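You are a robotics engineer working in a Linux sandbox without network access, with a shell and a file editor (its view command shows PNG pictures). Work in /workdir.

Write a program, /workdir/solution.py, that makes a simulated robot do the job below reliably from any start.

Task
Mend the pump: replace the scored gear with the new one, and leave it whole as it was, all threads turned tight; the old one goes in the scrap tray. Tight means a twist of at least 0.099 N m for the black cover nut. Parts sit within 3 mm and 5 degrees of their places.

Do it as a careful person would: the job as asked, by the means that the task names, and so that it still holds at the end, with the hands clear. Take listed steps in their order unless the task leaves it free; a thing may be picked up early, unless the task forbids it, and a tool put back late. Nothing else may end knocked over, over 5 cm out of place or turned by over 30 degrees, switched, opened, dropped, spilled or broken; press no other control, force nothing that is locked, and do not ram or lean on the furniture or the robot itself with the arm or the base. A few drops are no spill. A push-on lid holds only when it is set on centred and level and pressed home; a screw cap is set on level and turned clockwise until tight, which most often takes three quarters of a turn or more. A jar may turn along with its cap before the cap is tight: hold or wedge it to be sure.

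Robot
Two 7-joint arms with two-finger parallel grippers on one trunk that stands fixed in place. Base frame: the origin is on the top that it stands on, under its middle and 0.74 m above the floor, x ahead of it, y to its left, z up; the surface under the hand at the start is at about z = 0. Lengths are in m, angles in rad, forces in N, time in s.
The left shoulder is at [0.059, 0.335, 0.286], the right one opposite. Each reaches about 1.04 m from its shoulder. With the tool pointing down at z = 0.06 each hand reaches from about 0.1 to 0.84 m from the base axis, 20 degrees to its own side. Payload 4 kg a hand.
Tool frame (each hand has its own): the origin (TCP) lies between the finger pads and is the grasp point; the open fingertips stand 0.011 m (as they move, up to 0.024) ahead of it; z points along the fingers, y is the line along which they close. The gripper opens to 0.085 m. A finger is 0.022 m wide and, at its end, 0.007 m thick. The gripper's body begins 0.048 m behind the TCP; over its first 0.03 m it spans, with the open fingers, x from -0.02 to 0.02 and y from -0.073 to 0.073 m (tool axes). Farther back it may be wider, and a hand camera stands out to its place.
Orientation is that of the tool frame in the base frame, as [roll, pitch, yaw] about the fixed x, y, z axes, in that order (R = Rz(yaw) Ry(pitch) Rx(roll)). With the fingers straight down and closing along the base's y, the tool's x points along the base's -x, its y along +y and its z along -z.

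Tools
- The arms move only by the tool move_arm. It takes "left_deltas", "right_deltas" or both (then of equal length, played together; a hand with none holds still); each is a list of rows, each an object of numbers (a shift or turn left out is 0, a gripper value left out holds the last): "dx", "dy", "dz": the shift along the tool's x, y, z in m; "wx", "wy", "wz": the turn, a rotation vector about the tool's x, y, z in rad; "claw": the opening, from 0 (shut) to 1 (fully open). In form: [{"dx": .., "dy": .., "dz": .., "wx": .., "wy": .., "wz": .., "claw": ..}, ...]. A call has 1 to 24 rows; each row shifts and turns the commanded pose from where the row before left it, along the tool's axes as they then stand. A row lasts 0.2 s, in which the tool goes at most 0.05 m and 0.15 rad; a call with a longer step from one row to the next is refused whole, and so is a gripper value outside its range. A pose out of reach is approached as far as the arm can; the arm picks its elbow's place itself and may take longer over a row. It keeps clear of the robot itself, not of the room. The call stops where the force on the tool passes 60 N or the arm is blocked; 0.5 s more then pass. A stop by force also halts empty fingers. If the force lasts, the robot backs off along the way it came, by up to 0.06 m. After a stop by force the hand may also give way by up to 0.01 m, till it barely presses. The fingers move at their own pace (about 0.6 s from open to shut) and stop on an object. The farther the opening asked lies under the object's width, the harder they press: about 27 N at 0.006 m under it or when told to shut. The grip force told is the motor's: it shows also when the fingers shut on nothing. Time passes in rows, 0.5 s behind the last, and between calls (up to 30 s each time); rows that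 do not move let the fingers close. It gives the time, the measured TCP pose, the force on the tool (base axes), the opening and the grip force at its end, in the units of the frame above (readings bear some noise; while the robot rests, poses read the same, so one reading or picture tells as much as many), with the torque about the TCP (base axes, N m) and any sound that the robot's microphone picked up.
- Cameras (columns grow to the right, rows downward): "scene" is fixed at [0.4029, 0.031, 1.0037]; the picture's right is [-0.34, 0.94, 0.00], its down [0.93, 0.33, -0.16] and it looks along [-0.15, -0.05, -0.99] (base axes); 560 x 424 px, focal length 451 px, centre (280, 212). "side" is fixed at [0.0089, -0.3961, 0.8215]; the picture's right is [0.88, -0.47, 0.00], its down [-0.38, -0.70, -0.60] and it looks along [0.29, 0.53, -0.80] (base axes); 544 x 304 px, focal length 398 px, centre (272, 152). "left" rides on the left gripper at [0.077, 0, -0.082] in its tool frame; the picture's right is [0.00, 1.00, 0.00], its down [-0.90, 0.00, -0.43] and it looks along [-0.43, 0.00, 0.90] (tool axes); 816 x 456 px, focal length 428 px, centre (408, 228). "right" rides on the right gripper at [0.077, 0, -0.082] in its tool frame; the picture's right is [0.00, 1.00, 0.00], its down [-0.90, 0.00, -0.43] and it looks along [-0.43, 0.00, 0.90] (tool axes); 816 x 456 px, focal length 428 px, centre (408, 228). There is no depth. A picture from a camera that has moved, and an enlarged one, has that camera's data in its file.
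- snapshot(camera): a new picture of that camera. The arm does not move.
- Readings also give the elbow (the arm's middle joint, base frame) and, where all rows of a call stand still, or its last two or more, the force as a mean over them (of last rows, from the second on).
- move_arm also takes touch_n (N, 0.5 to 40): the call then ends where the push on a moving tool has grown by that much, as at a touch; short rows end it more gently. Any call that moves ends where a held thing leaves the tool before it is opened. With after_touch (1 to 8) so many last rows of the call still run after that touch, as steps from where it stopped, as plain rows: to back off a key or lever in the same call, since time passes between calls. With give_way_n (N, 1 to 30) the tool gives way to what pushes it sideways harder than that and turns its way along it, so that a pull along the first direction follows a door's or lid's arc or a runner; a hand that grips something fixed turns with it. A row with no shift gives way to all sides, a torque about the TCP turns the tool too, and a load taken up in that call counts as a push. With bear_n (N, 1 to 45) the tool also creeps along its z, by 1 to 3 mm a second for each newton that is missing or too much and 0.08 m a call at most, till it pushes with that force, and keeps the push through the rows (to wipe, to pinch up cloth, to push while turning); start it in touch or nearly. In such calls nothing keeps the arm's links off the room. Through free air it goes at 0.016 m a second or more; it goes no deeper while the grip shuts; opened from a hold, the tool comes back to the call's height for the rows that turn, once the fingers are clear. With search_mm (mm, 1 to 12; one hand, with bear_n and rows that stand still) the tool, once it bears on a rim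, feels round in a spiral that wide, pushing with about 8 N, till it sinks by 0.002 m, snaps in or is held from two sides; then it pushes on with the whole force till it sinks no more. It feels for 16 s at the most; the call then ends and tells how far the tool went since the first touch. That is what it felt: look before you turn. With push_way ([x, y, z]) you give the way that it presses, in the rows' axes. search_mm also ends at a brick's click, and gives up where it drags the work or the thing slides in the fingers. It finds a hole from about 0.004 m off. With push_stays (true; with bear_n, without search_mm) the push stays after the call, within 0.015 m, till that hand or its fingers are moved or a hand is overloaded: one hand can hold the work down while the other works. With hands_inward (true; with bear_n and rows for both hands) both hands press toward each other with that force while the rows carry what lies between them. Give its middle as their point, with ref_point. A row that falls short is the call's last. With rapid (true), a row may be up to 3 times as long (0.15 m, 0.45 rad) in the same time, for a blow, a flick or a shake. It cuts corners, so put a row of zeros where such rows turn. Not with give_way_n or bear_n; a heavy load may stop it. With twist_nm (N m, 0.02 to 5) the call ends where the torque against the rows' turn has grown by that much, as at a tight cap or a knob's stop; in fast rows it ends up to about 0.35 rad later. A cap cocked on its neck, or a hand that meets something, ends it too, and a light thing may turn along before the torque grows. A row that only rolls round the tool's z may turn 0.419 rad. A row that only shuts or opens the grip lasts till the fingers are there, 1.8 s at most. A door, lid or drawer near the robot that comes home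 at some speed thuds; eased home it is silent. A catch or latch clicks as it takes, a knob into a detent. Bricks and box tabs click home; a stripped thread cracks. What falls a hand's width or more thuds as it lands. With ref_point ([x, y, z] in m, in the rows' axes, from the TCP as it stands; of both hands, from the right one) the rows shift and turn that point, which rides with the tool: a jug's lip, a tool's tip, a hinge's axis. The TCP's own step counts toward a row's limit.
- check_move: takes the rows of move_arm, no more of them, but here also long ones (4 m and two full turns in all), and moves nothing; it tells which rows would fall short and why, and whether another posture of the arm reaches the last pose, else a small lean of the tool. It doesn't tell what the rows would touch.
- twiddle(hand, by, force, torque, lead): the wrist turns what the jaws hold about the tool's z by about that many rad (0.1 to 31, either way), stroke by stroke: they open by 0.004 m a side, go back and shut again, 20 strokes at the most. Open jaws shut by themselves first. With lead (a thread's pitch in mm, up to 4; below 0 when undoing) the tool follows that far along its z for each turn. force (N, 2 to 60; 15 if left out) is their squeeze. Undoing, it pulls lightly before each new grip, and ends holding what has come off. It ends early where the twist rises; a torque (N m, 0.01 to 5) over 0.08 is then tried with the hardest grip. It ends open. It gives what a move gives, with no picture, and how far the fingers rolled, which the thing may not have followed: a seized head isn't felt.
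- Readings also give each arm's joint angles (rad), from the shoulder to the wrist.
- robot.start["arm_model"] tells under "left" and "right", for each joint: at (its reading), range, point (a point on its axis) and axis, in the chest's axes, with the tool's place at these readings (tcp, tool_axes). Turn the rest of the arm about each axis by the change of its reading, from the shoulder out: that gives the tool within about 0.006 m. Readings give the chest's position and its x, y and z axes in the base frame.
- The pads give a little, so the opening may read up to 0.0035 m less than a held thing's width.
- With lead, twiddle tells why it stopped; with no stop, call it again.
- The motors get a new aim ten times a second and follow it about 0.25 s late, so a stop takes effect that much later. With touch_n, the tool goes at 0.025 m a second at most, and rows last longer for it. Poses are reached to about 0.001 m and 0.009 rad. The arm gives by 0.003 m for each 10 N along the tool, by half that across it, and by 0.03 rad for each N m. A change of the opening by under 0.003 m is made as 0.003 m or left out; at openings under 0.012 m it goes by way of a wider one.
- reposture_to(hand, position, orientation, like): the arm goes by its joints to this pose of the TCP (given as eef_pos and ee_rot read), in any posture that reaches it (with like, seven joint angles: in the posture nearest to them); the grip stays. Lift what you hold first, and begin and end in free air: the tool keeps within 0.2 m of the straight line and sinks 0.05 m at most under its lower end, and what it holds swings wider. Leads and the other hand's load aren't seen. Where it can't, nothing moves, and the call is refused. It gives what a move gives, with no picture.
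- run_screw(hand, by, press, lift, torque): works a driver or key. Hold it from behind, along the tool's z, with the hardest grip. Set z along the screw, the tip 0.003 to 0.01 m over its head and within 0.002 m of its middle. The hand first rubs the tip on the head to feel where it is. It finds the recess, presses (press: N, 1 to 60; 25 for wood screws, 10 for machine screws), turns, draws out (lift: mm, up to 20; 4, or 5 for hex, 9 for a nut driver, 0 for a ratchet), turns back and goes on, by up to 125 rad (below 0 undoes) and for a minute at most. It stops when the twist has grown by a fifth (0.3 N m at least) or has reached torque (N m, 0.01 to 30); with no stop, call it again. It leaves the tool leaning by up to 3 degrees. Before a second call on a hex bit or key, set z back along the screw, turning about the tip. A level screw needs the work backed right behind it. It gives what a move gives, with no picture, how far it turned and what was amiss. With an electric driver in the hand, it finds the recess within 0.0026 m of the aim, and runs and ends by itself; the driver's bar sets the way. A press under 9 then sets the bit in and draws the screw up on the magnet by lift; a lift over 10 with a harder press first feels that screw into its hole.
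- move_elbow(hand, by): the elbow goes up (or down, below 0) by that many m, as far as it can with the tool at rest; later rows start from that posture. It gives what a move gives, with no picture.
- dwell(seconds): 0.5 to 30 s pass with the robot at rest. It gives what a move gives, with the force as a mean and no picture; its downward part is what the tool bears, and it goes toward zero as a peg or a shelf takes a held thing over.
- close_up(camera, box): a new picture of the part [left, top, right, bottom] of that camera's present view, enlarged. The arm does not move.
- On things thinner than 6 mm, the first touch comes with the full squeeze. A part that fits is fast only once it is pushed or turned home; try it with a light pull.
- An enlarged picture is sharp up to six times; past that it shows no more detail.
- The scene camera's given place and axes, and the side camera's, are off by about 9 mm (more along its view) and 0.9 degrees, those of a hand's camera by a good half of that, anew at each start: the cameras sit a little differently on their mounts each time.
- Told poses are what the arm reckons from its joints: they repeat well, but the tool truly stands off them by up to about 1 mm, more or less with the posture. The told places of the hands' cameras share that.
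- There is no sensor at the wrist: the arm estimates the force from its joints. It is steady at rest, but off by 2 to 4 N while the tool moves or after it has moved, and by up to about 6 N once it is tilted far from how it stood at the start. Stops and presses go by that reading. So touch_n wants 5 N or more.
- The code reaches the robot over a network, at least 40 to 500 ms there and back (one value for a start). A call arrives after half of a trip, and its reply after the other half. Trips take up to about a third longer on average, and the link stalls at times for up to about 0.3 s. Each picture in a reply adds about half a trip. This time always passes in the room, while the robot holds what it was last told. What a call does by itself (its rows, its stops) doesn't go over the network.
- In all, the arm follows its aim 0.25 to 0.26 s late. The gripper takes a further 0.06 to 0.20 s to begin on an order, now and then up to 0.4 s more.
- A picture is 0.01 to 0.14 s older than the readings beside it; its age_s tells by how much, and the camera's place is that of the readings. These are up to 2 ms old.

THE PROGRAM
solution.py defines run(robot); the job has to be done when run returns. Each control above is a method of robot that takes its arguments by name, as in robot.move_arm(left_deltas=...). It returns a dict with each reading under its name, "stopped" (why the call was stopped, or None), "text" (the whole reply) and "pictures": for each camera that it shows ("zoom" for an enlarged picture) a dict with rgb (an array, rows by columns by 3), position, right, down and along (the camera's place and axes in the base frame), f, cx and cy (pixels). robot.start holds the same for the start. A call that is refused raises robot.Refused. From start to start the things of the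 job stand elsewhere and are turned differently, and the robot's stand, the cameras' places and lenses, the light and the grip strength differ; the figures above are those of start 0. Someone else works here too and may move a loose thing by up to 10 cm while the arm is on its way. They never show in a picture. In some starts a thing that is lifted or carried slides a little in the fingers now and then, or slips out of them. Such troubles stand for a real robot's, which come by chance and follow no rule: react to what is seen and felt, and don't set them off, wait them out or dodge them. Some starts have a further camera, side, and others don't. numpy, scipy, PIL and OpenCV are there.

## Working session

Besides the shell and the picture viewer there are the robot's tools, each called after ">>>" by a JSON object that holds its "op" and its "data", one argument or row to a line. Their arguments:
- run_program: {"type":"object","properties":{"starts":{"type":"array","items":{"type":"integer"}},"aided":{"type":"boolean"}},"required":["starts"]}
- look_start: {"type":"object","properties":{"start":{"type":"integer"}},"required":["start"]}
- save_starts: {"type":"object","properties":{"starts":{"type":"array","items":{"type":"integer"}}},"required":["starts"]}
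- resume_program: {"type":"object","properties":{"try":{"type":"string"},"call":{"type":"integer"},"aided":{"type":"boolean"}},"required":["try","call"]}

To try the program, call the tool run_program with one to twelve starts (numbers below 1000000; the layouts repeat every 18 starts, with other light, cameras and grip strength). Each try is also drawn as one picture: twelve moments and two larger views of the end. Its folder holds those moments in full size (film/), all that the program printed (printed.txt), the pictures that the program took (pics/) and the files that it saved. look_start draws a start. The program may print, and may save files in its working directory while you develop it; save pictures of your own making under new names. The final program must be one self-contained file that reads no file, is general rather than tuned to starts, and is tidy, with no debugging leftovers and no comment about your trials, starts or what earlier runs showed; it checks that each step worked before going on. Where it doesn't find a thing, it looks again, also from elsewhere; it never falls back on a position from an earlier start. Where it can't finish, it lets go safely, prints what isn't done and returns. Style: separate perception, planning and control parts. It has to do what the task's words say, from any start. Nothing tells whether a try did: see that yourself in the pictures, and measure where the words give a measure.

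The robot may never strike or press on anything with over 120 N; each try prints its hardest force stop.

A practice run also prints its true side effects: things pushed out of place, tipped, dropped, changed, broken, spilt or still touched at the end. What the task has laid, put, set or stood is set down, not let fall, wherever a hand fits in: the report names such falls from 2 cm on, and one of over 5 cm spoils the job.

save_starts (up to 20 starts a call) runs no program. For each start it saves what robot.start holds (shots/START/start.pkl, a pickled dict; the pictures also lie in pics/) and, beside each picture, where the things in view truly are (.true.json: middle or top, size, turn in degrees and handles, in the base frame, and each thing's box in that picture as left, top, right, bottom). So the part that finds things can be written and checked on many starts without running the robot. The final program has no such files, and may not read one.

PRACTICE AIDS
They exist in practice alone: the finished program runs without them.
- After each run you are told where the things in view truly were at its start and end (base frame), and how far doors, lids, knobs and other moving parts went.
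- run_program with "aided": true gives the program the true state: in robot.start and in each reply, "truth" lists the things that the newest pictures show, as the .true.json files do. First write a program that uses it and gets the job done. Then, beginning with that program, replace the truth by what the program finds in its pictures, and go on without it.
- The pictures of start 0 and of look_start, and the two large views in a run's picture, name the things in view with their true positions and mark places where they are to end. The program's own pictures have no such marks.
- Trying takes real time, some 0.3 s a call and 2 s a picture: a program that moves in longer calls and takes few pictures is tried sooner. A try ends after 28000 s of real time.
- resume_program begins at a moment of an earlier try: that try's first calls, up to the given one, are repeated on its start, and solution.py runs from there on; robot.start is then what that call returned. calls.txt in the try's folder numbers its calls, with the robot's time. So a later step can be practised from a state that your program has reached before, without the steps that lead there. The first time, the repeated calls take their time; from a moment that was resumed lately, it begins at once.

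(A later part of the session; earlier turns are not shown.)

```bash
cd /workdir && cat src/g_job.py; cat tools/build.py
```

```text
# ======================================================================================
# The job
# ======================================================================================

TIGHT = 0.099


class Job:
    """The steps of the repair. Each starts from what the scene holds, so it can be taken up again."""

    def __init__(self, robot):
        self.scene = Scene()
        self.planner = Planner(self.scene)
        self.hands = Hands(robot, self.scene, self.planner)

    def steps(self):
        def for_each_nut(words, action):
            return [(words.format(nut.name), functools.partial(action, nut, stud))
                    for nut, stud in zip(self.scene.nuts, STUDS)]

        return [("looking over the bench", self.prepare),
                *for_each_nut("taking off the {}", self.take_off_nut),
                ("taking off the cover", self.take_off_cover),
                ("scrapping the scored gear", self.scrap_old_gear),
                ("fitting the new gear", self.fit_new_gear),
                ("putting the cover back", self.put_on_cover),
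                *for_each_nut("putting the {} back", self.put_on_nut),
                *for_each_nut("tightening the {}", self.tighten),
                ("checking the work", self.check_work)]

    def attempt(self, step):
        """Does a step, and takes it up again after each setback."""
        setback = None
        for count in range(ATTEMPTS):
            try:
                if setback:
                    self.hands.recover(setback, afresh=count % 3 == 0)
                return step()
            except Setback as why:
                print(f"Setback: {why}.")
                setback = why
        raise Trouble(setback)

    def prepare(self):
        self.hands.get_ready()
        self.hands.search(self.scene.pump, self.scene.tray, self.scene.new_gear)

    def take_off_nut(self, nut, stud):
        if nut.host is self.scene.pump:
            self.unscrew(nut, stud)
        self.hands.deliver(nut, self.planner.parking_seat(nut))

    def take_off_cover(self):
        self.hands.deliver(self.scene.cover, self.planner.parking_seat(self.scene.cover))

    def scrap_old_gear(self):
        try:
            self.hands.deliver(self.scene.old_gear, self.planner.tray_seat())
        except OutOfReach:
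            if self.scene.old_gear.host is not self.scene.tray:
                raise

    def fit_new_gear(self):
        """Takes the new gear, sees how the drive gear's teeth stand, and lowers it between them."""
        hands, drive, gear = self.hands, self.scene.drive, self.scene.new_gear
        hands.take(gear, self.planner.gear_seat())
        arm, hand = hands.arm, hands.goal(self.planner.gear_seat()) @ inverse(gear.place)
        arm.travel(viewpoint(carry(drive.pose, drive.shape.face * MM * Z), yaw_of(hand), CARRY_HEIGHT + arm.lowest()))
        self.scene.confirm(arm.camera, self.scene.pump)
        if not self.scene.look_at(arm.camera, drive):
            raise Setback("the drive gear's teeth can't be made out")
        hands.deliver(gear, self.planner.gear_seat())

    def put_on_cover(self):
        self.hands.deliver(self.scene.cover, self.planner.cover_seat())

    def put_on_nut(self, nut, stud):
        """Sets a nut on its stud and runs it down, with a light grip, to just short of the cover."""
        hands, seat = self.hands, self.planner.nut_seat(stud)
        if nut.host is self.scene.pump:
            hands.reach_for(nut, twist=STROKE / 2)
        else:
            hands.take(nut, seat)
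            goal = hands.set_down(seat)
            hands.arm.load = None
            nut.put(goal, self.scene.pump)
            self.stroke(nut, -STROKE)
        for _ in range(16):
            squaring = self.regrip(nut, stud, STROKE / 2)
            left = (nut.place[2, 3] / MM - COVER_TOP) / PITCH * 2 * math.pi - 0.6
            if left < 0.3:
                return
            hands.arm.shut(nut, 12 * MM, squaring)
            self.stroke(nut, -min(left, STROKE))
        raise Trouble(f"the {nut.name} does not go down its thread")

    def tighten(self, nut, stud):
        """Turns a nut until it sits on the cover and no longer yields to a twist well over the one asked for."""
        if nut.host is not self.scene.pump:
            self.put_on_nut(nut, stud)
        self.hands.reach_for(nut, twist=30 * DEG)
        arm = self.hands.arm
        firm = float(np.clip(0.0064 * arm.strength, 1.2 * TIGHT, 1.6 * TIGHT))
        squaring = self.regrip(nut, stud, 30 * DEG)
        for torque in (firm,) * 8 + (1.1 * TIGHT,) * 3:
            arm.run(squaring)
            before = yaw_of(nut.pose)
            held = arm.twiddle(2.0, torque)
            if held:
                nut.place[2, 3] = COVER_TOP * MM
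            nut.put(upright(nut.pose[:3, 3], yaw_of(arm.pose)), self.scene.pump)
            squaring = self.regrip(nut, stud, 30 * DEG)
            turned = abs(wrap(yaw_of(nut.pose) - before, FLAT))
            if held and turned < 4 * DEG and nut.place[2, 3] < (COVER_TOP + 2.5) * MM:
                return print(f"The {nut.name} is tight: it stands firm against {torque:.3f} N m.")
        raise Trouble(f"the {nut.name} does not get tight")

    def check_work(self):
        """Sees from above that the cover and the nuts are on the pump and the scored gear is in the tray."""
        scene = self.scene
        self.hands.search(scene.pump, scene.tray)
        scene.confirm(self.hands.arm.camera, scene.cover, *scene.nuts, scene.old_gear)
        for part in (scene.new_gear, scene.cover, *scene.nuts):
            if part.host is not scene.pump:
                raise Trouble(f"the {part.name} is not on the pump")
        if scene.old_gear.host is not scene.tray:
            self.scrap_old_gear()

    def unscrew(self, nut, stud):
        """Turns a nut off its stud, stroke by stroke; it ends holding it."""
        self.hands.reach_for(nut, twist=-STROKE / 2)
        arm = self.hands.arm
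        for count in range(16):
            arm.shut(nut, first=self.regrip(nut, stud, -STROKE / 2))
            if count == 0:
                self.stroke(nut, FLAT / 2)
                if arm.opening > nut.grip.width + 0.8 * MM:
                    raise Setback(f"the jaws slip round the {nut.name}")
            self.stroke(nut, STROKE - (FLAT / 2 if count == 0 else 0))
            if nut.place[2, 3] > (THREAD_TOP + 0.3) * MM:
                held = inverse(arm.pose) @ nut.pose
                if not arm.slide(7 * MM, 8, pace=2 * MM):
                    nut.place[2, 3] = THREAD_TOP * MM
                    self.hands.take_hold(nut)
                    nut.place = held
                    return
        raise Trouble(f"the {nut.name} does not come off")

    def stroke(self, nut, angle):
        arm = self.hands.arm
        arm.run(arm.screw(nut, angle), rapid=True)
        nut.put(nut.pose @ along_thread(angle), self.scene.pump)

    def regrip(self, nut, stud, twist):
        """Opens the jaws, winds the wrist to about this twist and looks; gives steps that square them to the nut."""
        arm = self.hands.arm
        arm.wind_to(hand_on_nut(arm.reach, nut, twist), nut.grip.opening)
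        self.scene.look_at_nut(arm.camera, nut, stud)
        return arm.way_to(hand_on_nut(arm.reach, nut, arm.reach.twist(arm.aim)))

    def withdraw(self):
        """Lays down what is still held, and takes the hand out of the way."""
        hands = self.hands
        hands.recover(None, afresh=False)
        if hands.arm.load:
            hands.lay_down()
        hands.arm.travel(hands.arm.rest)


def run(robot):
    job = Job(robot)
    steps = job.steps()
    try:
        while steps:
            job.attempt(steps[0][1])
            steps.pop(0)
        print("The pump is mended.")
    except Exception as why:
        print(f"Stopped: {why}. Not done: {', '.join(name for name, _ in steps)}.")
    try:
        job.attempt(job.withdraw)
    except Exception as why:
        print(f"The hands are not clear: {why}.")
"""build.py final | dev [resume=RUN:STEP] [until=N] [only=a,b] [extra=file]"""
import sys,glob,base64,pickle
s=''.join(open(f).read().rstrip('\n')+'\n' for f in sorted(glob.glob('/workdir/src/[a-z]_*.py')))
if sys.argv[1]=='dev':
    o=dict(a.split('=') for a in sys.argv[2:]);opt=''
    if 'resume' in o:
        r,k=o['resume'].split(':');b=open(f'/workdir/runs/{r}/state{k}.pkl','rb').read();opt+='RESUME = %r\n'%base64.b64encode(b);print('resume call',pickle.loads(b)['call'])
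    if 'until' in o: opt+='UNTIL = %s\n'%o['until']
    if 'only' in o: opt+='ONLY = [%s]\n'%o['only']
    s+=open('/workdir/tools/devtail.py').read().replace('#OPTIONS',opt)
    if 'extra' in o: s+=open(o['extra']).read()
open('/workdir/solution.py','w').write(s);compile(s,'solution.py','exec');print(len(s.split('\n')),'lines')
```

```bash
cd /workdir && cat src/d_seeing.py
```

```text
# ======================================================================================
# Perception: cameras, things and the bench
# ======================================================================================

FIXED = 1e-6
SMALL = 15.0
MAT = np.array([-0.11, 0.146, -0.036])


def tints(colours):
    """Colours without their brightness."""
    logs = np.log(colours + 8)
    return logs - logs.mean(-1, keepdims=True)


class Camera:
    """The camera on one hand. It learns how it sits there by looking at the finger pads."""

    def __init__(self, arm, picture):
        self.arm, self.gains = arm, np.ones(3)
        told = np.eye(4)
        told[:3] = np.column_stack([picture[key] for key in ("right", "down", "along", "position")])
        self.told_mount = self.mount = inverse(arm.pose) @ told
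        self.whole = View(picture, told)

    def view(self, points=None, subject=None):
        """A new picture, enlarged to these points if given. What the hand covers is hidden, but for the subject."""
        arm = self.arm
        if points is None:
            picture = arm.robot.snapshot(camera=arm.name)["pictures"][arm.name]
        else:
            picture = arm.robot.close_up(camera=arm.name, box=self._window(points))["pictures"]["zoom"]
        view = View(picture, arm.pose @ self.mount, self.gains)
        for box in finger_boxes(arm.opening):
            view.hide(carry(inverse(self.mount), box))
        if arm.load not in (None, subject):
            view.hide(carry(inverse(self.mount) @ arm.load.place, arm.load.outline(2 * MM)))
        return view

    def _window(self, points):
        pixels = self.whole.pixels(carry(inverse(self.arm.pose @ self.mount), points))
        full = np.array(self.whole.clear.shape[::-1])
        low, high = np.clip(pixels.min(0), 0, full), np.clip(pixels.max(0), 0, full)
        size = full * np.clip(((high - low) / full).max(), 0.2, 1)
        corner = np.clip((low + high - size) / 2, 0, full - size)
        return [int(round(value)) for value in (*corner, *(corner + size))]

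    def balance(self, view):
        """Sets the gains so that the green mat has the tint MAT."""
        tint = tints(view.blurred(2))
        self.gains = self.gains * np.exp(MAT - np.median(tint[tint.argmax(2) == 1], 0))

    def find_pads(self, view):
        """Sets the mount roughly, from a picture of the open fingers."""
        hand = inverse(self.told_mount)
        shifts = grid((0.010, 0.010, 0.016), (0.001, 0.001, 0.002))
        score = sum(agreement(pad_shape(), view, hand @ pad_pose(self.arm.opening, side), shifts, 0.6 * MM)
                    for side in (0, 1))
        self.mount = inverse(shifted(hand, shifts[score.argmax()]))

    def view_pads(self, sides):
        """An enlarged picture of these pads, as fit_mount takes it."""
        opening = self.arm.opening
        corners = [carry(self.arm.pose @ pad_pose(opening, side), pad_shape().box(3 * MM)) for side in sides]
        return self.view(np.concatenate(corners)), opening, sides

    def fit_mount(self, pictures):
        """Sets the mount finely; tells whether the pads were seen well."""
        hand = inverse(self.mount)
        sightings = [(pad_shape(), view, lambda x, k=k, opening=opening, side=side:
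                      hand @ change(x) @ pad_pose(opening + x[6 + k], side))
                     for k, (view, opening, sides) in enumerate(pictures) for side in sides]
        spread = [4 * MM] * 3 + [0.008] * 3 + [0.1 * MM] * len(pictures)
        x, supports = adjust(sightings, spread, np.array([1.5, 1, 0.5, 0.3, 0.2]) * MM)
        self.mount = inverse(hand @ change(x))
        return min(supports) > 0.5


class Thing:
    """Something that the job deals with. It goes along with its host: another thing, a hand or none.

    It counts as seen when `enough` of its edges are found. Parts that are handled have `grips`: for when
    they stand, when they have `fallen` over, and when their place is too `cramped` for either. While a
    part is held, `likely` is the pose and the host at which it is first looked for if it should slip.
    """

    def __init__(self, name, shape, enough, *grips):
        self.name, self.shape, self.enough, self.grips = name, shape, enough, grips
        self.host, self.place, self.likely = None, np.eye(4), (None, None)
        self.fallen = self.cramped = False

    @property
    def pose(self):
        return self.place if self.host is None else self.host.pose @ self.place

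    @property
    def grip(self):
        return self.grips[2 if self.cramped else 1 if self.fallen else 0]

    @property
    def most_tilt(self):
        """How far a part may lean and still be taken as if it stood."""
        return MOST_LEAN + max(self.grips[0].leans)

    def put(self, T, host=None):
        self.host, self.place = host, T if host is None else inverse(host.pose) @ T

    def outline(self, margin):
        """Points (own frame) whose hull encloses the thing with a margin."""
        points = self.shape.samples[:, :3] * MM
        return points + margin * unit(points - points.mean(0))

    def corners(self, margin):
        return carry(self.pose, self.shape.box(margin))


def fit_resting(shape, view, expected, reach, turn, rise=FIXED):
    """Finds a shape that rests within `reach`, `turn` and `rise` of a pose; gives its pose and support."""
    face = shape.face * MM * Z
    frame = pose(carry(expected, face))
    spans, spread = (reach, reach, 0, 0, 0, min(turn, shape.period / 2)), (0, 0, rise, 4 * rise, 4 * rise, 0)
    found, support = locate(shape, view, frame, spans, spread, inverse(frame) @ expected)
    return upright(carry(found, face), yaw_of(found @ inverse(expected))) @ inverse(frame) @ expected, support


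def fit_rolled(shape, view, rough, reach):
    """Finds a tilted shape that lies within `reach` of a rough pose, but may be turned about its own axis."""
    middle = pose(shape.middle())
    spans = (reach, reach, reach / 3, 0, 0, min(shape.period, FLAT) / 2)
    return locate(shape, view, rough @ middle, spans, (0, 0, 0, 0.05, 0.05, 0), inverse(middle))[0]


def fit_askew(shape, view, seat, tilt):
    """Finds a shape that has fallen onto its seat and leans there by up to this tilt."""
    middle, reach = pose(shape.middle()), min(0.6 * shape.radius, 14) * MM
    found = shifted(seat, reach * Z)
    for shift, turn in ((reach, tilt), (reach / 3, 12 * DEG)):
        spans, spread = (shift, shift, 0, turn, turn, 0), (0, 0, 10 * MM, 0, 0, 0.1)
        rough, _ = locate(shape, view, found @ middle, spans, spread, inverse(middle))
        found = fit_rolled(shape, view, rough, reach / 3)
    return found, even_support(shape, view, found)


def fit_loose(shape, view, spot, floors):
    """Finds the likeliest way for a shape to lie on one of these floors (mm), where the picture shows a spot."""
    reach, lean = min(0.8 * shape.radius, 24) * MM, 0.1 if shape.radius > SMALL else FIXED
    middle, spread, fits = pose(shape.middle()), (0, 0, 10 * MM, lean, lean, 0), []
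    for floor, tilt in itertools.product(floors, shape.tilts):
        rest = pose(turn=tilt * Y) @ pose(turn=shape.period / 2 * Z) @ inverse(middle)
        centre = on_ray(view.camera[:3, 3], spot, floor * MM - shape.lowest(rest))
        if math.sin(tilt) < 0.1:
            fits.append(locate(shape, view, pose(centre), (reach, reach, 0, 0, 0, shape.period / 2), spread, rest)[0])
            continue
        for yaw in (0, math.pi):
            rough, _ = locate(shape, view, upright(centre, yaw), (reach, reach, 0, 0, 0, math.pi / 2), spread, rest)
            fits.append(fit_rolled(shape, view, rough, reach / 3))
    return max(((found, even_support(shape, view, found)) for found in fits), key=lambda fit: fit[1])


def fit_along(shape, view, eye, seeming):
    """Finds a shape that seemed to have some pose from another eye, and so how far from that it really is."""
    middle, lean = carry(seeming, shape.middle()), 0.05 if shape.radius > SMALL else FIXED
    frame = pose(middle, np.cross(Z, unit(eye - middle)))
    found, support = locate(shape, view, frame, (2 * MM, 2 * MM, 24 * MM, 0, 0, 0), (0, 0, 0, lean, lean, 0.05),
                            inverse(frame) @ seeming)
    again = carry(found, shape.middle())
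    middle, miss = crossing((eye, middle), (view.camera[:3, 3], again))
    return shifted(found, middle - again), support if miss < 3 * MM else 0.0


def fit_held(part, view, hand, slack):
    """Finds a part that may have slid and swung between the pads, by `slack` times a little.

    A small part doesn't tell its distance from the camera, so it is taken to have slid straight down.
    """
    between = inverse(part.place)
    pivot = upright(np.add(part.grip.tips, (0, 0, 6 * MM)), yaw_of(between))
    spin = part.shape.period / 2 if part.grip.round else 0
    across = 3 * MM * slack if part.shape.radius > SMALL else 0
    spans = (across, 0, 3 * MM * slack, 0, 8 * DEG * slack, spin)
    spread = (FIXED, 1 * MM, 0, FIXED, 0, 0.02)
    return locate(part.shape, view, hand @ part.place @ pivot, spans, spread, inverse(pivot))


def height_over(seat, found, view):
    """How far above its seat a part is that must be on the seat's axis and seems to be at `found`."""
    eye = view.camera[:3, 3]
    ray = found[:3, 3] - eye
    share = (seat[:2, 3] - eye[:2]) @ ray[:2] / (ray[:2] @ ray[:2])
    return eye[2] + share * ray[2] - seat[2, 3]


def redness(colours):
    """Above 0 for the tray's red, below 0 for green, blue and the brown of wood."""
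    red, green, blue = np.moveaxis(tints(colours), -1, 0)
    return np.minimum(red - green, red - 2 * green + blue)


def is_warm(colours):
    """True for the brown of wood and for red."""
    red, _, blue = np.moveaxis(tints(colours), -1, 0)
    return red - blue > 0.35


def blackness(view):
    """For every pixel, from 0 to 1: how surely it shows something grey that is darker than most of the picture."""
    colours = view.blurred(1)
    brightness, colourfulness = colours.max(2), np.linalg.norm(tints(colours), axis=2)
    return np.clip(4.5 - 5 * brightness / (np.median(brightness) + 1), 0, 1) * np.clip(2 - colourfulness / 0.08, 0, 1)


def black_spots(view, places):
    """For a grid of places on the bench: how much blacker than what is round it a patch is."""
    black = lookup(blackness(view) * view.clear, view.project(places))
    return cv2.GaussianBlur(black, (0, 0), 5) - cv2.GaussianBlur(black, (0, 0), 12)


def black_share(view, shape, T):
    """How much of a shape's outline in a picture is filled with black."""
    inside = fill(np.zeros_like(view.clear), view.project(carry(T, shape.samples[:, :3] * MM)), 1)
    return (blackness(view) * inside).sum() / max(inside.sum(), 1)


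def colours_inside(view, shape, T):
    """The colours that a picture shows well inside the outline of a flat shape."""
    pixels = view.project(carry(T, grid(shape.box(-9 * MM).max(0) * (1, 1, 0), 0.005) + shape.face * MM * Z))
    return lookup(view.blurred(2), pixels[view.is_clear(pixels)])


def is_red_inside(view, tray):
    red = redness(colours_inside(view, tray_shape(), tray))
    return len(red) > 100 and np.mean(red > 0.15) > 0.5 and np.mean(red < -0.3) < 0.08


def is_wood_inside(view, board):
    colours = colours_inside(view, board_shape(), board)
    return len(colours) > 400 and np.mean(is_warm(colours) & (redness(colours) < 0.15)) > 0.75


def red_patch(view):
    """The pose of the largest red patch in a picture, with y along its length; a list of one or none."""
    image, clear, places = view.plan(TRAY_RIM * MM, 2 * MM)
    red = cv2.medianBlur(((redness(image) > 0.15) & clear).astype(np.uint8), 3)
    _, labels, sizes, _ = cv2.connectedComponentsWithStats(red)
    if sizes[1:, 4].max(initial=0) < 1000:
        return []
    centre, (wide, long), turn = cv2.minAreaRect(np.float32(places[labels == 1 + sizes[1:, 4].argmax(), :2]))
    return [upright((*centre, 0), (turn + (90 if wide > long else 0)) * DEG)]


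class Bench:
    """Maps of where the green mat is bare, and of where things stand that are no part of the job."""

    CELL = 3 * MM

    def __init__(self):
        self.places = work_area(0, self.CELL)
        self.bare, self.foreign = np.zeros((2, *self.places.shape[:2]), bool)
        self.heights = np.zeros(self.bare.shape)

    def update(self, view, centre=Z, radius=np.inf):
        """Renews the map of the bare mat, within a radius of a place."""
        image, clear, _ = view.plan(0, self.CELL)
        clear &= np.linalg.norm(self.places[..., :2] - centre[:2], axis=2) < radius
        matches = np.linalg.norm(tints(image) - MAT, axis=2) < 0.65 * length(MAT)
        self.bare[clear] = cv2.medianBlur(matches.astype(np.uint8), 3)[clear] > 0

    def survey(self, view, known):
        """Renews both maps from high above. What is neither mat, wood nor a known body is taken to rise steeply."""
        self.update(view)
        image, clear, _ = view.plan(0, self.CELL)
        self.foreign[clear] = ~(self.bare | is_warm(image) | view.shows_in(known, self.places))[clear]
        self.heights = 4 * self.CELL * cv2.distanceTransform(self.foreign.astype(np.uint8), cv2.DIST_L2, 5)

    def room(self, outline, obstacles):
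        """For every cell: how much bare mat would lie round an outline that was put there, with these obstacles."""
        half = math.ceil(np.abs(outline[:, :2]).max() / self.CELL)
        footprint = fill(np.zeros((2 * half + 1,) * 2, np.uint8), outline[:, :2] / self.CELL + half, 1)
        bare = self.bare.astype(np.uint8)
        for points in obstacles:
            fill(bare, np.column_stack(self.cells(points)[::-1]), 0)
        room = cv2.distanceTransform(np.pad(bare, 1), cv2.DIST_L2, 5)[1:-1, 1:-1]
        return cv2.erode(room, footprint) * self.CELL

    def cells(self, points):
        """The rows and columns of the cells under points."""
        cells = np.round((points - self.places[0, 0])[..., 1::-1] / self.CELL).astype(int)
        return tuple(np.moveaxis(np.clip(cells, 0, np.array(self.bare.shape) - 1), -1, 0))


class Scene:
    """What is known of the things on the bench, and the looks that renew it."""

    def __init__(self):
        self.bench = Bench()
        self.pump = Thing("pump", pump_shape(True), 0.55)
        self.tray = Thing("scrap tray", tray_shape(), 0.4)
        self.board = Thing("gear board", board_shape(), 0.5)
        self.cover = Thing("cover", cover_shape(), 0.55, COVER_GRIP, COVER_GRIP, COVER_GRIP)
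        self.drive = Thing("drive gear", gear_shape(True, PUMP_TOP - POCKET_FLOOR), 0.45)
        self.old_gear = Thing("scored gear", gear_shape(True), 0.45, GEAR_GRIP, FALLEN_GEAR_GRIP, GEAR_PINCH)
        self.new_gear = Thing("new gear", gear_shape(), 0.45, GEAR_GRIP, FALLEN_GEAR_GRIP, GEAR_PINCH)
        self.nuts = [Thing(f"{which} nut", nut_shape(), 0.4, NUT_GRIP, FALLEN_NUT_GRIP, NUT_PINCH)
                     for which in ("first", "second", "third")]
        self.parts = [self.cover, self.old_gear, self.new_gear, *self.nuts]
        self.things = [self.pump, self.tray, self.drive, *self.parts]
        self.cover.put(in_pump((0, 0), BODY_TOP), self.pump)
        self.drive.put(in_pump(DRIVE, POCKET_FLOOR), self.pump)
        self.old_gear.put(in_pump(IDLER, POCKET_FLOOR), self.pump)
        for nut, stud in zip(self.nuts, STUDS):
            nut.put(in_pump(stud, COVER_TOP), self.pump)

    def move(self, thing, T, host=None):
        """Notes where a thing is now, and with that what shows of the pump and the gears."""
        thing.put(T, host)
        self.pump.shape = pump_shape(self.cover.host is self.pump)
        for gear in (self.old_gear, self.new_gear):
            gear.shape = gear_shape(True) if gear.host is self.pump else gear_shape()

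    def survey(self, view):
        """Renews the maps of the bench from high above, and the pose of the gear board if that shows."""
        self.bench.survey(view, [thing.corners(8 * MM) for thing in self.things])
        board = self.board
        for candidate in itertools.chain([board.pose], scan(board.shape, view, 0, 3)):
            found, support = fit_resting(board.shape, view, candidate, 8 * MM, 3 * DEG)
            if support > board.enough and is_wood_inside(view, found):
                return board.put(found)

    def sees(self, thing, view, reach=4 * MM):
        """Whether a picture shows a thing about where it should be; if so, its pose is renewed."""
        turn = math.pi if thing.shape.period <= FLAT and not thing.fallen else 3 * DEG
        rise = 1 * MM if thing is self.pump else FIXED
        found, support = fit_resting(thing.shape, view, thing.pose, reach, turn, rise)
        if support < thing.enough or (thing is self.tray and not is_red_inside(view, found)):
            return False
        thing.put(found, thing.host)
        return True

    def look_at(self, camera, thing, reach=4 * MM):
        return self.sees(thing, camera.view(thing.corners(reach + 3 * MM)), reach)

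    def confirm(self, camera, *things):
        """Makes sure that things are still about where they were, and renews their poses."""
        for thing in filter(None, things):
            if not self.look_at(camera, thing):
                raise Missing(thing)

    def look_at_load(self, arm):
        """Renews how the held part sits between the fingers."""
        part = arm.load
        for slack in (1, 3):
            view = arm.camera.view(part.corners(5 * MM * slack), subject=part)
            found, support = fit_held(part, view, arm.pose, slack)
            if support > part.enough:
                return part.put(found, arm)
        raise Setback(f"the {part.name} can't be made out between the fingers")

    def look_at_nut(self, camera, nut, stud):
        """Renews the yaw of a nut on its stud, and its height if that is clearly not as reckoned."""
        view = camera.view()
        reckoned = nut.place[2, 3]
        if not (self.sees(self.pump, view, 2 * MM) and self.sees(nut, view, 2 * MM)):
            raise Setback(f"the {nut.name} can't be made out on its stud")
        foot = self.pump.pose @ in_pump(stud, 0)
        height = height_over(foot, nut.pose, view)
        height = reckoned if abs(height - reckoned) < 1 * MM else height
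        nut.put(upright(foot[:3, 3] + height * Z, yaw_of(nut.pose)), self.pump)

    def under(self, point):
        """The tray or the pump if a point is over it, else None."""
        for host in (self.tray, self.pump):
            if np.all(np.abs(carry(inverse(host.pose), point)[:2]) < host.shape.box()[:, :2].max(0)):
                return host
        return None


class Search:
    """The search for one thing in pictures from high above. A loose part has to show from two places."""

    def __init__(self, scene, thing):
        self.scene, self.thing, self.lead = scene, thing, None

    def finds(self, camera, view):
        """Goes on with a whole picture from a new place; tells whether the thing is found now."""
        scene, thing = self.scene, self.thing
        if not thing.grips:
            return self._finds_standing(camera, view)
        if thing.host is scene.pump and scene.look_at(camera, thing):
            return True
        shape = gear_shape() if thing.grips[0] is GEAR_GRIP else thing.shape
        if self.lead:
            eye, seeming = self.lead
            found, support = fit_along(shape, camera.view(carry(seeming, shape.box(12 * MM))), eye, seeming)
            if support > thing.enough:
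                self._settle(shape, found)
                return True
        self.lead = self._best_lead(camera, view, shape)
        return False

    def _finds_standing(self, camera, view):
        thing, last = self.thing, self.thing.pose
        for candidate in red_patch(view) if thing is self.scene.tray else scan(thing.shape, view, 0, 4):
            thing.put(candidate)
            if self.scene.look_at(camera, thing, 2 * thing.shape.step):
                return True
        thing.put(last)
        return False

    def _spots(self, view, shape, radius):
        """Places where the picture may show the part: standing, or lying on open ground, the tray or the pump."""
        scene = self.scene
        for standing in scan(shape, view, BOARD_TOP / 2 * MM, 3):
            yield on_ray(view.camera[:3, 3], carry(standing, shape.middle()), 0)
        places = work_area(0, radius / 8)
        ground = cv2.GaussianBlur(np.float32(~scene.bench.foreign[scene.bench.cells(places)]), (0, 0), 16) ** 2
        ground[view.shows_in([other.corners(radius) for other in scene.things if other is not self.thing], places)] = 0
        regions = (ground, *(view.shows_in([host.corners(radius)], places) for host in (scene.pump, scene.tray)))
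        scores = [black_spots(view, places)] * shape.black + [patchiness(view, radius)]
        for score, region in itertools.product(scores, regions):
            yield from (places[cell] for cell in peaks(score * region, places, 1.5 * radius, 5))

    def _fits(self, camera, view, shape, radius):
        """Looks closely at what might be the part; gives the pose and the support of each."""
        scene, part, eye = self.scene, self.thing, view.camera[:3, 3]
        seat, host = part.likely
        if host is scene.pump:
            yield fit_askew(shape, camera.view(carry(seat, shape.box(radius))), seat, part.most_tilt)
        seen = []
        for spot in self._spots(view, shape, radius):
            if any(length(spot - other) < 0.4 * radius for other in seen):
                continue
            seen.append(spot)
            over_pump = scene.under(on_ray(eye, spot, BODY_TOP * MM)) is scene.pump
            floors = (PLATE_TOP - 6, BODY_TOP, STUD_TOP) if over_pump else (BOARD_TOP / 2,)
            close = camera.view(spot + grid((2.4 * radius, 2.4 * radius, 0), 1))
            found, support = fit_loose(shape, close, spot, floors)
            yield found, support * (min(1, black_share(close, shape, found) / 0.4) if shape.black else 1)

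    def _best_lead(self, camera, view, shape):
        """The eye and the pose that the part seems to have from there, or None. Parts like it don't count."""
        eye, radius = view.camera[:3, 3], 0.8 * shape.radius * MM
        twins = [on_ray(eye, carry(other.pose, other.shape.middle()), 0) for other in self.scene.things
                 if other is not self.thing and other.shape.radius == shape.radius]
        lead, best = None, self.thing.enough
        for found, support in self._fits(camera, view, shape, radius):
            seeming = on_ray(eye, carry(found, shape.middle()), 0)
            if support > best and all(length(seeming - twin) > radius for twin in twins):
                lead, best = (eye, found), support
            if best > 0.65:
                break
        return lead

    def _settle(self, shape, found):
        """Notes the part's pose: upright and on a known floor if it is nearly so."""
        scene, part = self.scene, self.thing
        level = tilt_of(found) < 4 * DEG
        found = upright(found[:3, 3], yaw_of(found)) if level else found
        under = scene.under(carry(found, shape.middle()))
        floors = {None: (0, BOARD_TOP), scene.tray: (TRAY_FLOOR,),
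                  scene.pump: (PLATE_TOP, POCKET_FLOOR, BODY_TOP, COVER_TOP) if level else (PLATE_TOP,)}[under]
        gap = min((floor * MM - shape.lowest(found) for floor in floors), key=abs)
        stayed = level and length((found - part.pose)[:2, 3]) < 3 * MM
        host = under if under is scene.tray or (stayed and under is part.host) else None
        scene.move(part, shifted(found, gap * Z) if abs(gap) < 5 * MM else found, host)
        part.fallen, part.cramped = tilt_of(found) > part.most_tilt, False
```

```bash
cd /workdir && cat src/a_geometry.py src/c_models.py
```

```text
"""Replaces the scored gear of a gear pump with the new one.

The nuts and the cover come off, the scored gear goes into the scrap tray, the new gear is meshed
with the drive gear, and the cover and the nuts go back on, each nut turned tight.

Parts: geometry, perception, planning, control, and the job itself. Poses are 4 x 4 matrices.
"""
import contextlib
import functools
import itertools
import math
from dataclasses import dataclass

import cv2
import numpy as np
from scipy.spatial.transform import Rotation

MM = 1e-3
DEG = math.pi / 180
X, Y, Z = np.eye(3)
ATTEMPTS = 12


class Setback(Exception):
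    """A step did not work out; it may be tried again."""


class Missing(Setback):
    """A thing is not where it was thought to be."""

    how = "is not where it was"

    def __init__(self, thing):
        super().__init__(f"the {thing.name} {self.how}")
        self.thing = thing


class Slip(Missing):
    """A held part has left the fingers."""

    how = "has left the fingers"


class OutOfReach(Missing):
    """No hand can take a part from where it is thought to be and bring it to its place."""

    how = "can't be got at"


class Astray(Setback):
    """A hand did not get where it was sent."""


class Trouble(Exception):
    """A step did not work out and cannot be put right."""


# ======================================================================================
# Geometry
# ======================================================================================

def pose(position=(0, 0, 0), turn=(0, 0, 0)):
    """A pose from a position and a rotation vector."""
    T = np.eye(4)
    T[:3, :3] = cv2.Rodrigues(np.array(turn, float))[0]
    T[:3, 3] = position
    return T


def upright(position, yaw=0.0):
    return pose(position, (0, 0, yaw))


def inverse(T):
    out = np.eye(4)
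    out[:3, :3] = T[:3, :3].T
    out[:3, 3] = -T[:3, :3].T @ T[:3, 3]
    return out


def carry(T, points):
    return np.asarray(points) @ T[:3, :3].T + T[:3, 3]


def shifted(T, by):
    """The pose moved along the base axes."""
    return pose(by) @ T


def turn_of(T):
    return Rotation.from_matrix(T[:3, :3]).as_rotvec()


def yaw_of(T):
    return math.atan2(T[1, 0] - T[0, 1], T[0, 0] + T[1, 1])


def tilt_of(T):
    return math.acos(np.clip(T[2, 2], -1, 1))


def apart(A, B):
    """The distance and the angle between two poses."""
    between = inverse(A) @ B
    return length(between[:3, 3]), length(turn_of(between))


def blend(A, B, share):
    between = inverse(A) @ B
    return A @ pose(share * between[:3, 3], share * turn_of(between))


def on_ray(eye, points, height):
    """Where the rays from an eye through points are at this height."""
    rays = points - eye
    return eye + rays * (height - eye[2]) / rays[..., 2:]


def crossing(first, second):
    """Where two rays, each given by two points, come nearest to each other; and by how much they miss."""
    (a, b), (c, d) = first, second
    shares = np.linalg.lstsq(np.column_stack([b - a, c - d]), c - a, rcond=None)[0]
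    near, other = a + shares[0] * (b - a), c + shares[1] * (d - c)
    return (near + other) / 2, length(near - other)


def wrap(angle, period=2 * math.pi):
    return (angle + period / 2) % period - period / 2


def unit(v):
    return v / np.maximum(np.linalg.norm(v, axis=-1, keepdims=True), 1e-12)


def length(v):
    return float(np.linalg.norm(v))


# ======================================================================================
# Perception: the parts' shapes (mm)
# ======================================================================================
# The pump's frame lies on the bench under its middle, with y toward the single stud.

STUDS = ((0, 51), (-38, -43), (38, -43))
DRIVE, IDLER = (0, -21), (0, 11)
POCKET_FLOOR, BODY_TOP, COVER_TOP, THREAD_TOP, STUD_TOP, PUMP_TOP = 44.0, 68.0, 76.25, 83.85, 88.3, 106.0
BOARD_TOP, PLATE_TOP, TRAY_FLOOR, TRAY_RIM = 14.0, 24.0, 4.0, 30.0
TOOTH, FLAT, PITCH = 36 * DEG, 60 * DEG, 1.25


def in_pump(centre, height):
    return pose(np.array([*centre, height]) * MM)


def rounded_box(half_x, half_y, radius):
    return hull(*(ring(a * (half_x - radius), b * (half_y - radius), radius, 24) for a in (1, -1) for b in (1, -1)))


def housing_outline():
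    return hull(*(ring(*stud, 11.05, 48) for stud in STUDS), ring(*DRIVE, 33.1, 24), ring(*IDLER, 33.1, 24))


def add_cover(shape, foot):
    shape.block(housing_outline(), foot, foot + COVER_TOP - BODY_TOP, ("top", "foot"))
    shape.block(hull(ring(*DRIVE, 13), ring(*IDLER, 13)), foot, foot + 24, ())
    shape.block(ring(*DRIVE, 9.2), foot + 24, foot + 25.5, ("top",))
    shape.block(ring(*IDLER, 10), foot + 24, foot + 27.2, ("top",))


def add_shaft(shape, centre, foot, top):
    shape.block(ring(*centre, 6.5), foot, top - 1.55)
    shape.block(ring(*centre, 5), top - 1.55, top, ("top",))


def add_board(shape, half_x, half_y, edges):
    shape.block(rounded_box(half_x, half_y, 6), 0, BOARD_TOP - 3, edges)
    shape.block(rounded_box(half_x - 2, half_y - 2, 4), 0, BOARD_TOP, ())


@functools.cache
def board_shape():
    """The board that the new gear comes on."""
    shape = Shape(120, 4, face=BOARD_TOP - 3, period=math.pi)
    add_board(shape, 107.5, 77.5, ("top",))
    return shape


@functools.cache
def pump_shape(covered):
    """The pump, between the cleats of its board."""
    shape = Shape(100, 2, face=COVER_TOP if covered else BODY_TOP)
    add_board(shape, 77, 95, ())
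    shape.block(rounded_box(62.1, 80.1, 6.4), BOARD_TOP, PLATE_TOP - 3.3, ("top",))
    shape.block(rounded_box(59, 77, 4), BOARD_TOP, PLATE_TOP, ())
    for corner in np.array([(1, 1), (-1, 1), (1, -1), (-1, -1)]):
        shape.block(ring(*corner * (50.1, 68.1), 7.15), PLATE_TOP, 24.8, ("top",))
        shape.block(ring(*corner * (50.1, 68.1), 5), 24.8, 29, ())
        shape.block(rounded_box(5, 12, 1) + corner * (68, 62), BOARD_TOP, 22, ())
        shape.block(rounded_box(12, 5, 1) + corner * (44, 86), BOARD_TOP, 22, ())
    shape.block(rounded_box(60, 11, 1) + (0, -5), PLATE_TOP, 60, ())
    shape.block(housing_outline(), PLATE_TOP, BODY_TOP, ("sides",) if covered else ("sides", "top"))
    if covered:
        add_cover(shape, BODY_TOP)
    else:
        for centre in (DRIVE, IDLER):
            shape.hole(ring(*centre, 20.6), POCKET_FLOOR, BODY_TOP)
        shape.drop(lambda x, y, z: (np.abs(x) < 21) & (np.abs(y + 5) < 9))
    add_shaft(shape, DRIVE, BODY_TOP + (25.5 if covered else 0), PUMP_TOP)
    for stud in STUDS:
        shape.block(ring(*stud, 7 if covered else 4), BODY_TOP, THREAD_TOP, () if covered else ("sides",))
        shape.block(ring(*stud, 2.6), THREAD_TOP, STUD_TOP, ("top",))
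    return shape


@functools.cache
def cover_shape():
    shape = Shape(70, 1.5, face=COVER_TOP - BODY_TOP)
    add_cover(shape, 0)
    for stud in STUDS:
        shape.hole(ring(*stud, 4.43), 0, COVER_TOP - BODY_TOP)
    shape.hole(ring(*DRIVE, 7.1), 0, 25.5)
    return shape


def teeth(flank):
    """A gear's outline from one flank's (radius, half width) points; a tooth points along x."""
    tooth = np.concatenate([np.array(flank) * (1, -1), flank[::-1]])
    return np.concatenate([tooth @ upright((0, 0, 0), k * TOOTH)[:2, :2].T for k in range(10)])


@functools.cache
def gear_shape(sunk=False, top=46.0):
    """A gear; of one that is sunk in the pump only the top and the shaft show."""
    shape = Shape(22, 0.9, face=24, period=TOOTH, tilts=(0.0, 90 * DEG, 120 * DEG))
    flanks = () if sunk else ("foot", "sides")
    shape.block(teeth([(11.6, 2.6), (14.3, 2.5), (17, 1.8), (19.2, 0.8)]), 1.3, 22.5, flanks)
    shape.block(teeth([(11.6, 1.45), (15, 1.33), (18.2, 0.75)]), 0, 24, ("top", "foot"))
    add_shaft(shape, (0, 0), 24, top)
    return shape


@functools.cache
def nut_shape():
    """A flange nut; two of its corners lie on x."""
    shape = Shape(10, 0.5, face=11.05, period=FLAT, tilts=(0.0, 90 * DEG, math.pi), black=True)
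    shape.block(ring(0, 0, 7.84), 0, 0.6, ("foot",))
    shape.block(ring(0, 0, 7.5, 6), 2, 10.23)
    shape.block(ring(0, 0, 6.8, 6), 10.23, 11.05, ("top",))
    shape.hole(ring(0, 0, 4.15), 0, 11.05, ("top", "foot"))
    return shape


@functools.cache
def tray_shape():
    shape = Shape(100, 4, face=TRAY_RIM, period=math.pi)
    shape.block(rounded_box(59.5, 79.5, 10), 0, TRAY_RIM, ("top",))
    shape.hole(rounded_box(54, 74, 8), TRAY_FLOOR, TRAY_RIM, ())
    return shape


@functools.cache
def pad_shape():
    """A finger pad: y runs along the finger and is 0 at its tip, z is 0 on the gripping face."""
    shape = Shape(40, 0.8, maskable=False)
    outline = hull(ring(6.07, -4.93, 4.93, 32), ring(-6.07, -4.93, 4.93, 32), np.array([[11, -37.62], [-11, -37.62]]))
    shape.block(outline, -6.63, -1.58, ("foot", "sides"))
    shape.block(outline, -1.58, 0, ("foot", "top"))
    shape.drop(lambda x, y, z: (y < -37.61) & (np.abs(x) < 10.99))
    return shape


def fingertip(opening):
    """How far the fingertips stand ahead of the grasp point; their linkage swings on an arc."""
    return math.sqrt(0.05715 ** 2 - (opening / 2 - 0.0056) ** 2) - 0.03268


def pad_pose(opening, side):
    """Where the pad on one side (0 or 1) stands in the hand's frame."""
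    first = pose((0, -opening / 2 - 0.12 * MM, -fingertip(opening)), -X * math.pi / 2)
    return upright((0, 0, 0), side * math.pi) @ first


def finger_boxes(opening):
    """The corners of boxes (hand's frame) that together enclose both fingers."""
    face, tip = opening / 2 / MM, -fingertip(opening) / MM
    boxes = (((-11, 11.3), (face - 0.1, face + 7.2), (tip + 1, tip + 38)),
             ((-8, 8), (face, face + 16), (tip + 6, tip + 38)),
             ((-14, 14), (face + 2, face + 40), (tip + 38, 60)))
    return [np.array([(x, side * y, z) for x in xs for y in ys for z in zs]) * MM
            for xs, ys, zs in boxes for side in (1, -1)]


@functools.cache
def hand_points(opening):
    """Points (hand's frame) all through the pads; through the rest of the hand; and along the camera's sight."""
    boxes = [(box.min(0), box.max(0), 5 * MM) for box in finger_boxes(opening + 3 * MM)]
    for sides in (((-20, 20), (-73, 73), (48, 78)), ((-60, 45), (-45, 45), (78, 150)),
                  ((40, 100), (-18, 18), (72, 125)), ((-45, 85), (-48, 48), (135, 250))):
        boxes.append((*np.transpose(sides) * MM, 10 * MM))
    points = [(low + high) / 2 + grid((high - low) / 2, step) for low, high, step in boxes]
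    return np.concatenate(points[:2]), np.concatenate(points[2:]), np.linspace((0, 0, -0.01), (0.077, 0, 0.113), 40)


@dataclass(frozen=True)
class Grip:
    """How a part is held: where the fingertips go (own frame), its width there and the jaws' opening round it.

    The hand may stand at any of `yaws` to the part and at any of `leans`, the earlier the better. The shut
    jaws may be off the width by `slack`.
    """
    tips: tuple
    width: float
    opening: float
    yaws: tuple = (0.0, math.pi)
    leans: tuple = (0.0,)
    slack: float = 2.5 * MM
    round: bool = False
    pinch: bool = False

    def leaning(self, lean):
        """The pose of a hand that leans so far toward its camera, with its fingertips down to the origin's height."""
        hinge = (4.93 + 6.07 * (math.cos(lean) + abs(math.sin(lean)))) * MM
        return pose(hinge * Z, lean * Y) @ pose((fingertip(self.width) - 11 * MM) * Z)


NUT_GRIP = Grip((0, 0, 2.6 * MM), 13 * MM, 20 * MM, tuple(np.arange(6) * FLAT))
COVER_GRIP = Grip((0, -5 * MM, 10.5 * MM), 26 * MM, 40 * MM, (90 * DEG, -90 * DEG))
GEAR_GRIP = Grip((0, 0, 27.5 * MM), 13 * MM, 22 * MM, tuple(np.arange(40) * 9 * DEG),
                 tuple(np.array([0, 15, -15, 30, -30]) * DEG), round=True)
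MOST_LEAN = 40 * DEG

# A part that has fallen over is held across its body, with the hand leaning so that it can roll it upright.
ROLL_LEANS = tuple(np.array([25, -35, 12, -20, 0]) * DEG)
FALLEN_NUT_GRIP = Grip((0, 0, 5 * MM), 14.3 * MM, 22 * MM, leans=ROLL_LEANS)
FALLEN_GEAR_GRIP = Grip((0, 0, 12 * MM), 37.5 * MM, 50 * MM, leans=ROLL_LEANS)

# A part in a cramped place is pinched in any way that the fingers fit in, only to be laid on open ground.
PINCH_YAWS, PINCH_LEANS = tuple(np.arange(24) * 15 * DEG), tuple(np.array([0, -20, 20, -38, 38]) * DEG)
NUT_PINCH = Grip((0, 0, 5 * MM), 14 * MM, 23 * MM, PINCH_YAWS, PINCH_LEANS, 4.5 * MM, pinch=True)
GEAR_PINCH = Grip((0, 0, 14 * MM), 32 * MM, 59 * MM, PINCH_YAWS, PINCH_LEANS, 21 * MM, pinch=True)
```

```bash
cd /workdir && python tools/build.py final && awk 'length>120{print FILENAME": "FNR}' solution.py; grep -n "open(\|pickle\|truth\|debug\|TODO\|start [0-9]" solution.py; python -m pyflakes solution.py 2>&1 | head; ls runs | tail -30; ls runs/027_start119; cat runs/027_start119/printed.txt
```

```text
2002 lines
python3.13: No module named pyflakes
027_start120
027_start121
027_start122
027_start123
028_start61
028_start62
028_start63
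028_start64
028_start65
028_start66
028_start67
028_start68
029_start61
029_start62
029_start63
029_start64
029_start65
029_start66
029_start67
029_start68
030_start69
030_start70
030_start71
030_start72
030_start73
030_start74
030_start75
030_start76
030_start77
030_start78
calls.txt
film
film.png
pics
printed.txt
solution.py
The first nut is tight: it stands firm against 0.158 N m.
The second nut is tight: it stands firm against 0.158 N m.
The third nut is tight: it stands firm against 0.158 N m.
The pump is mended.
```

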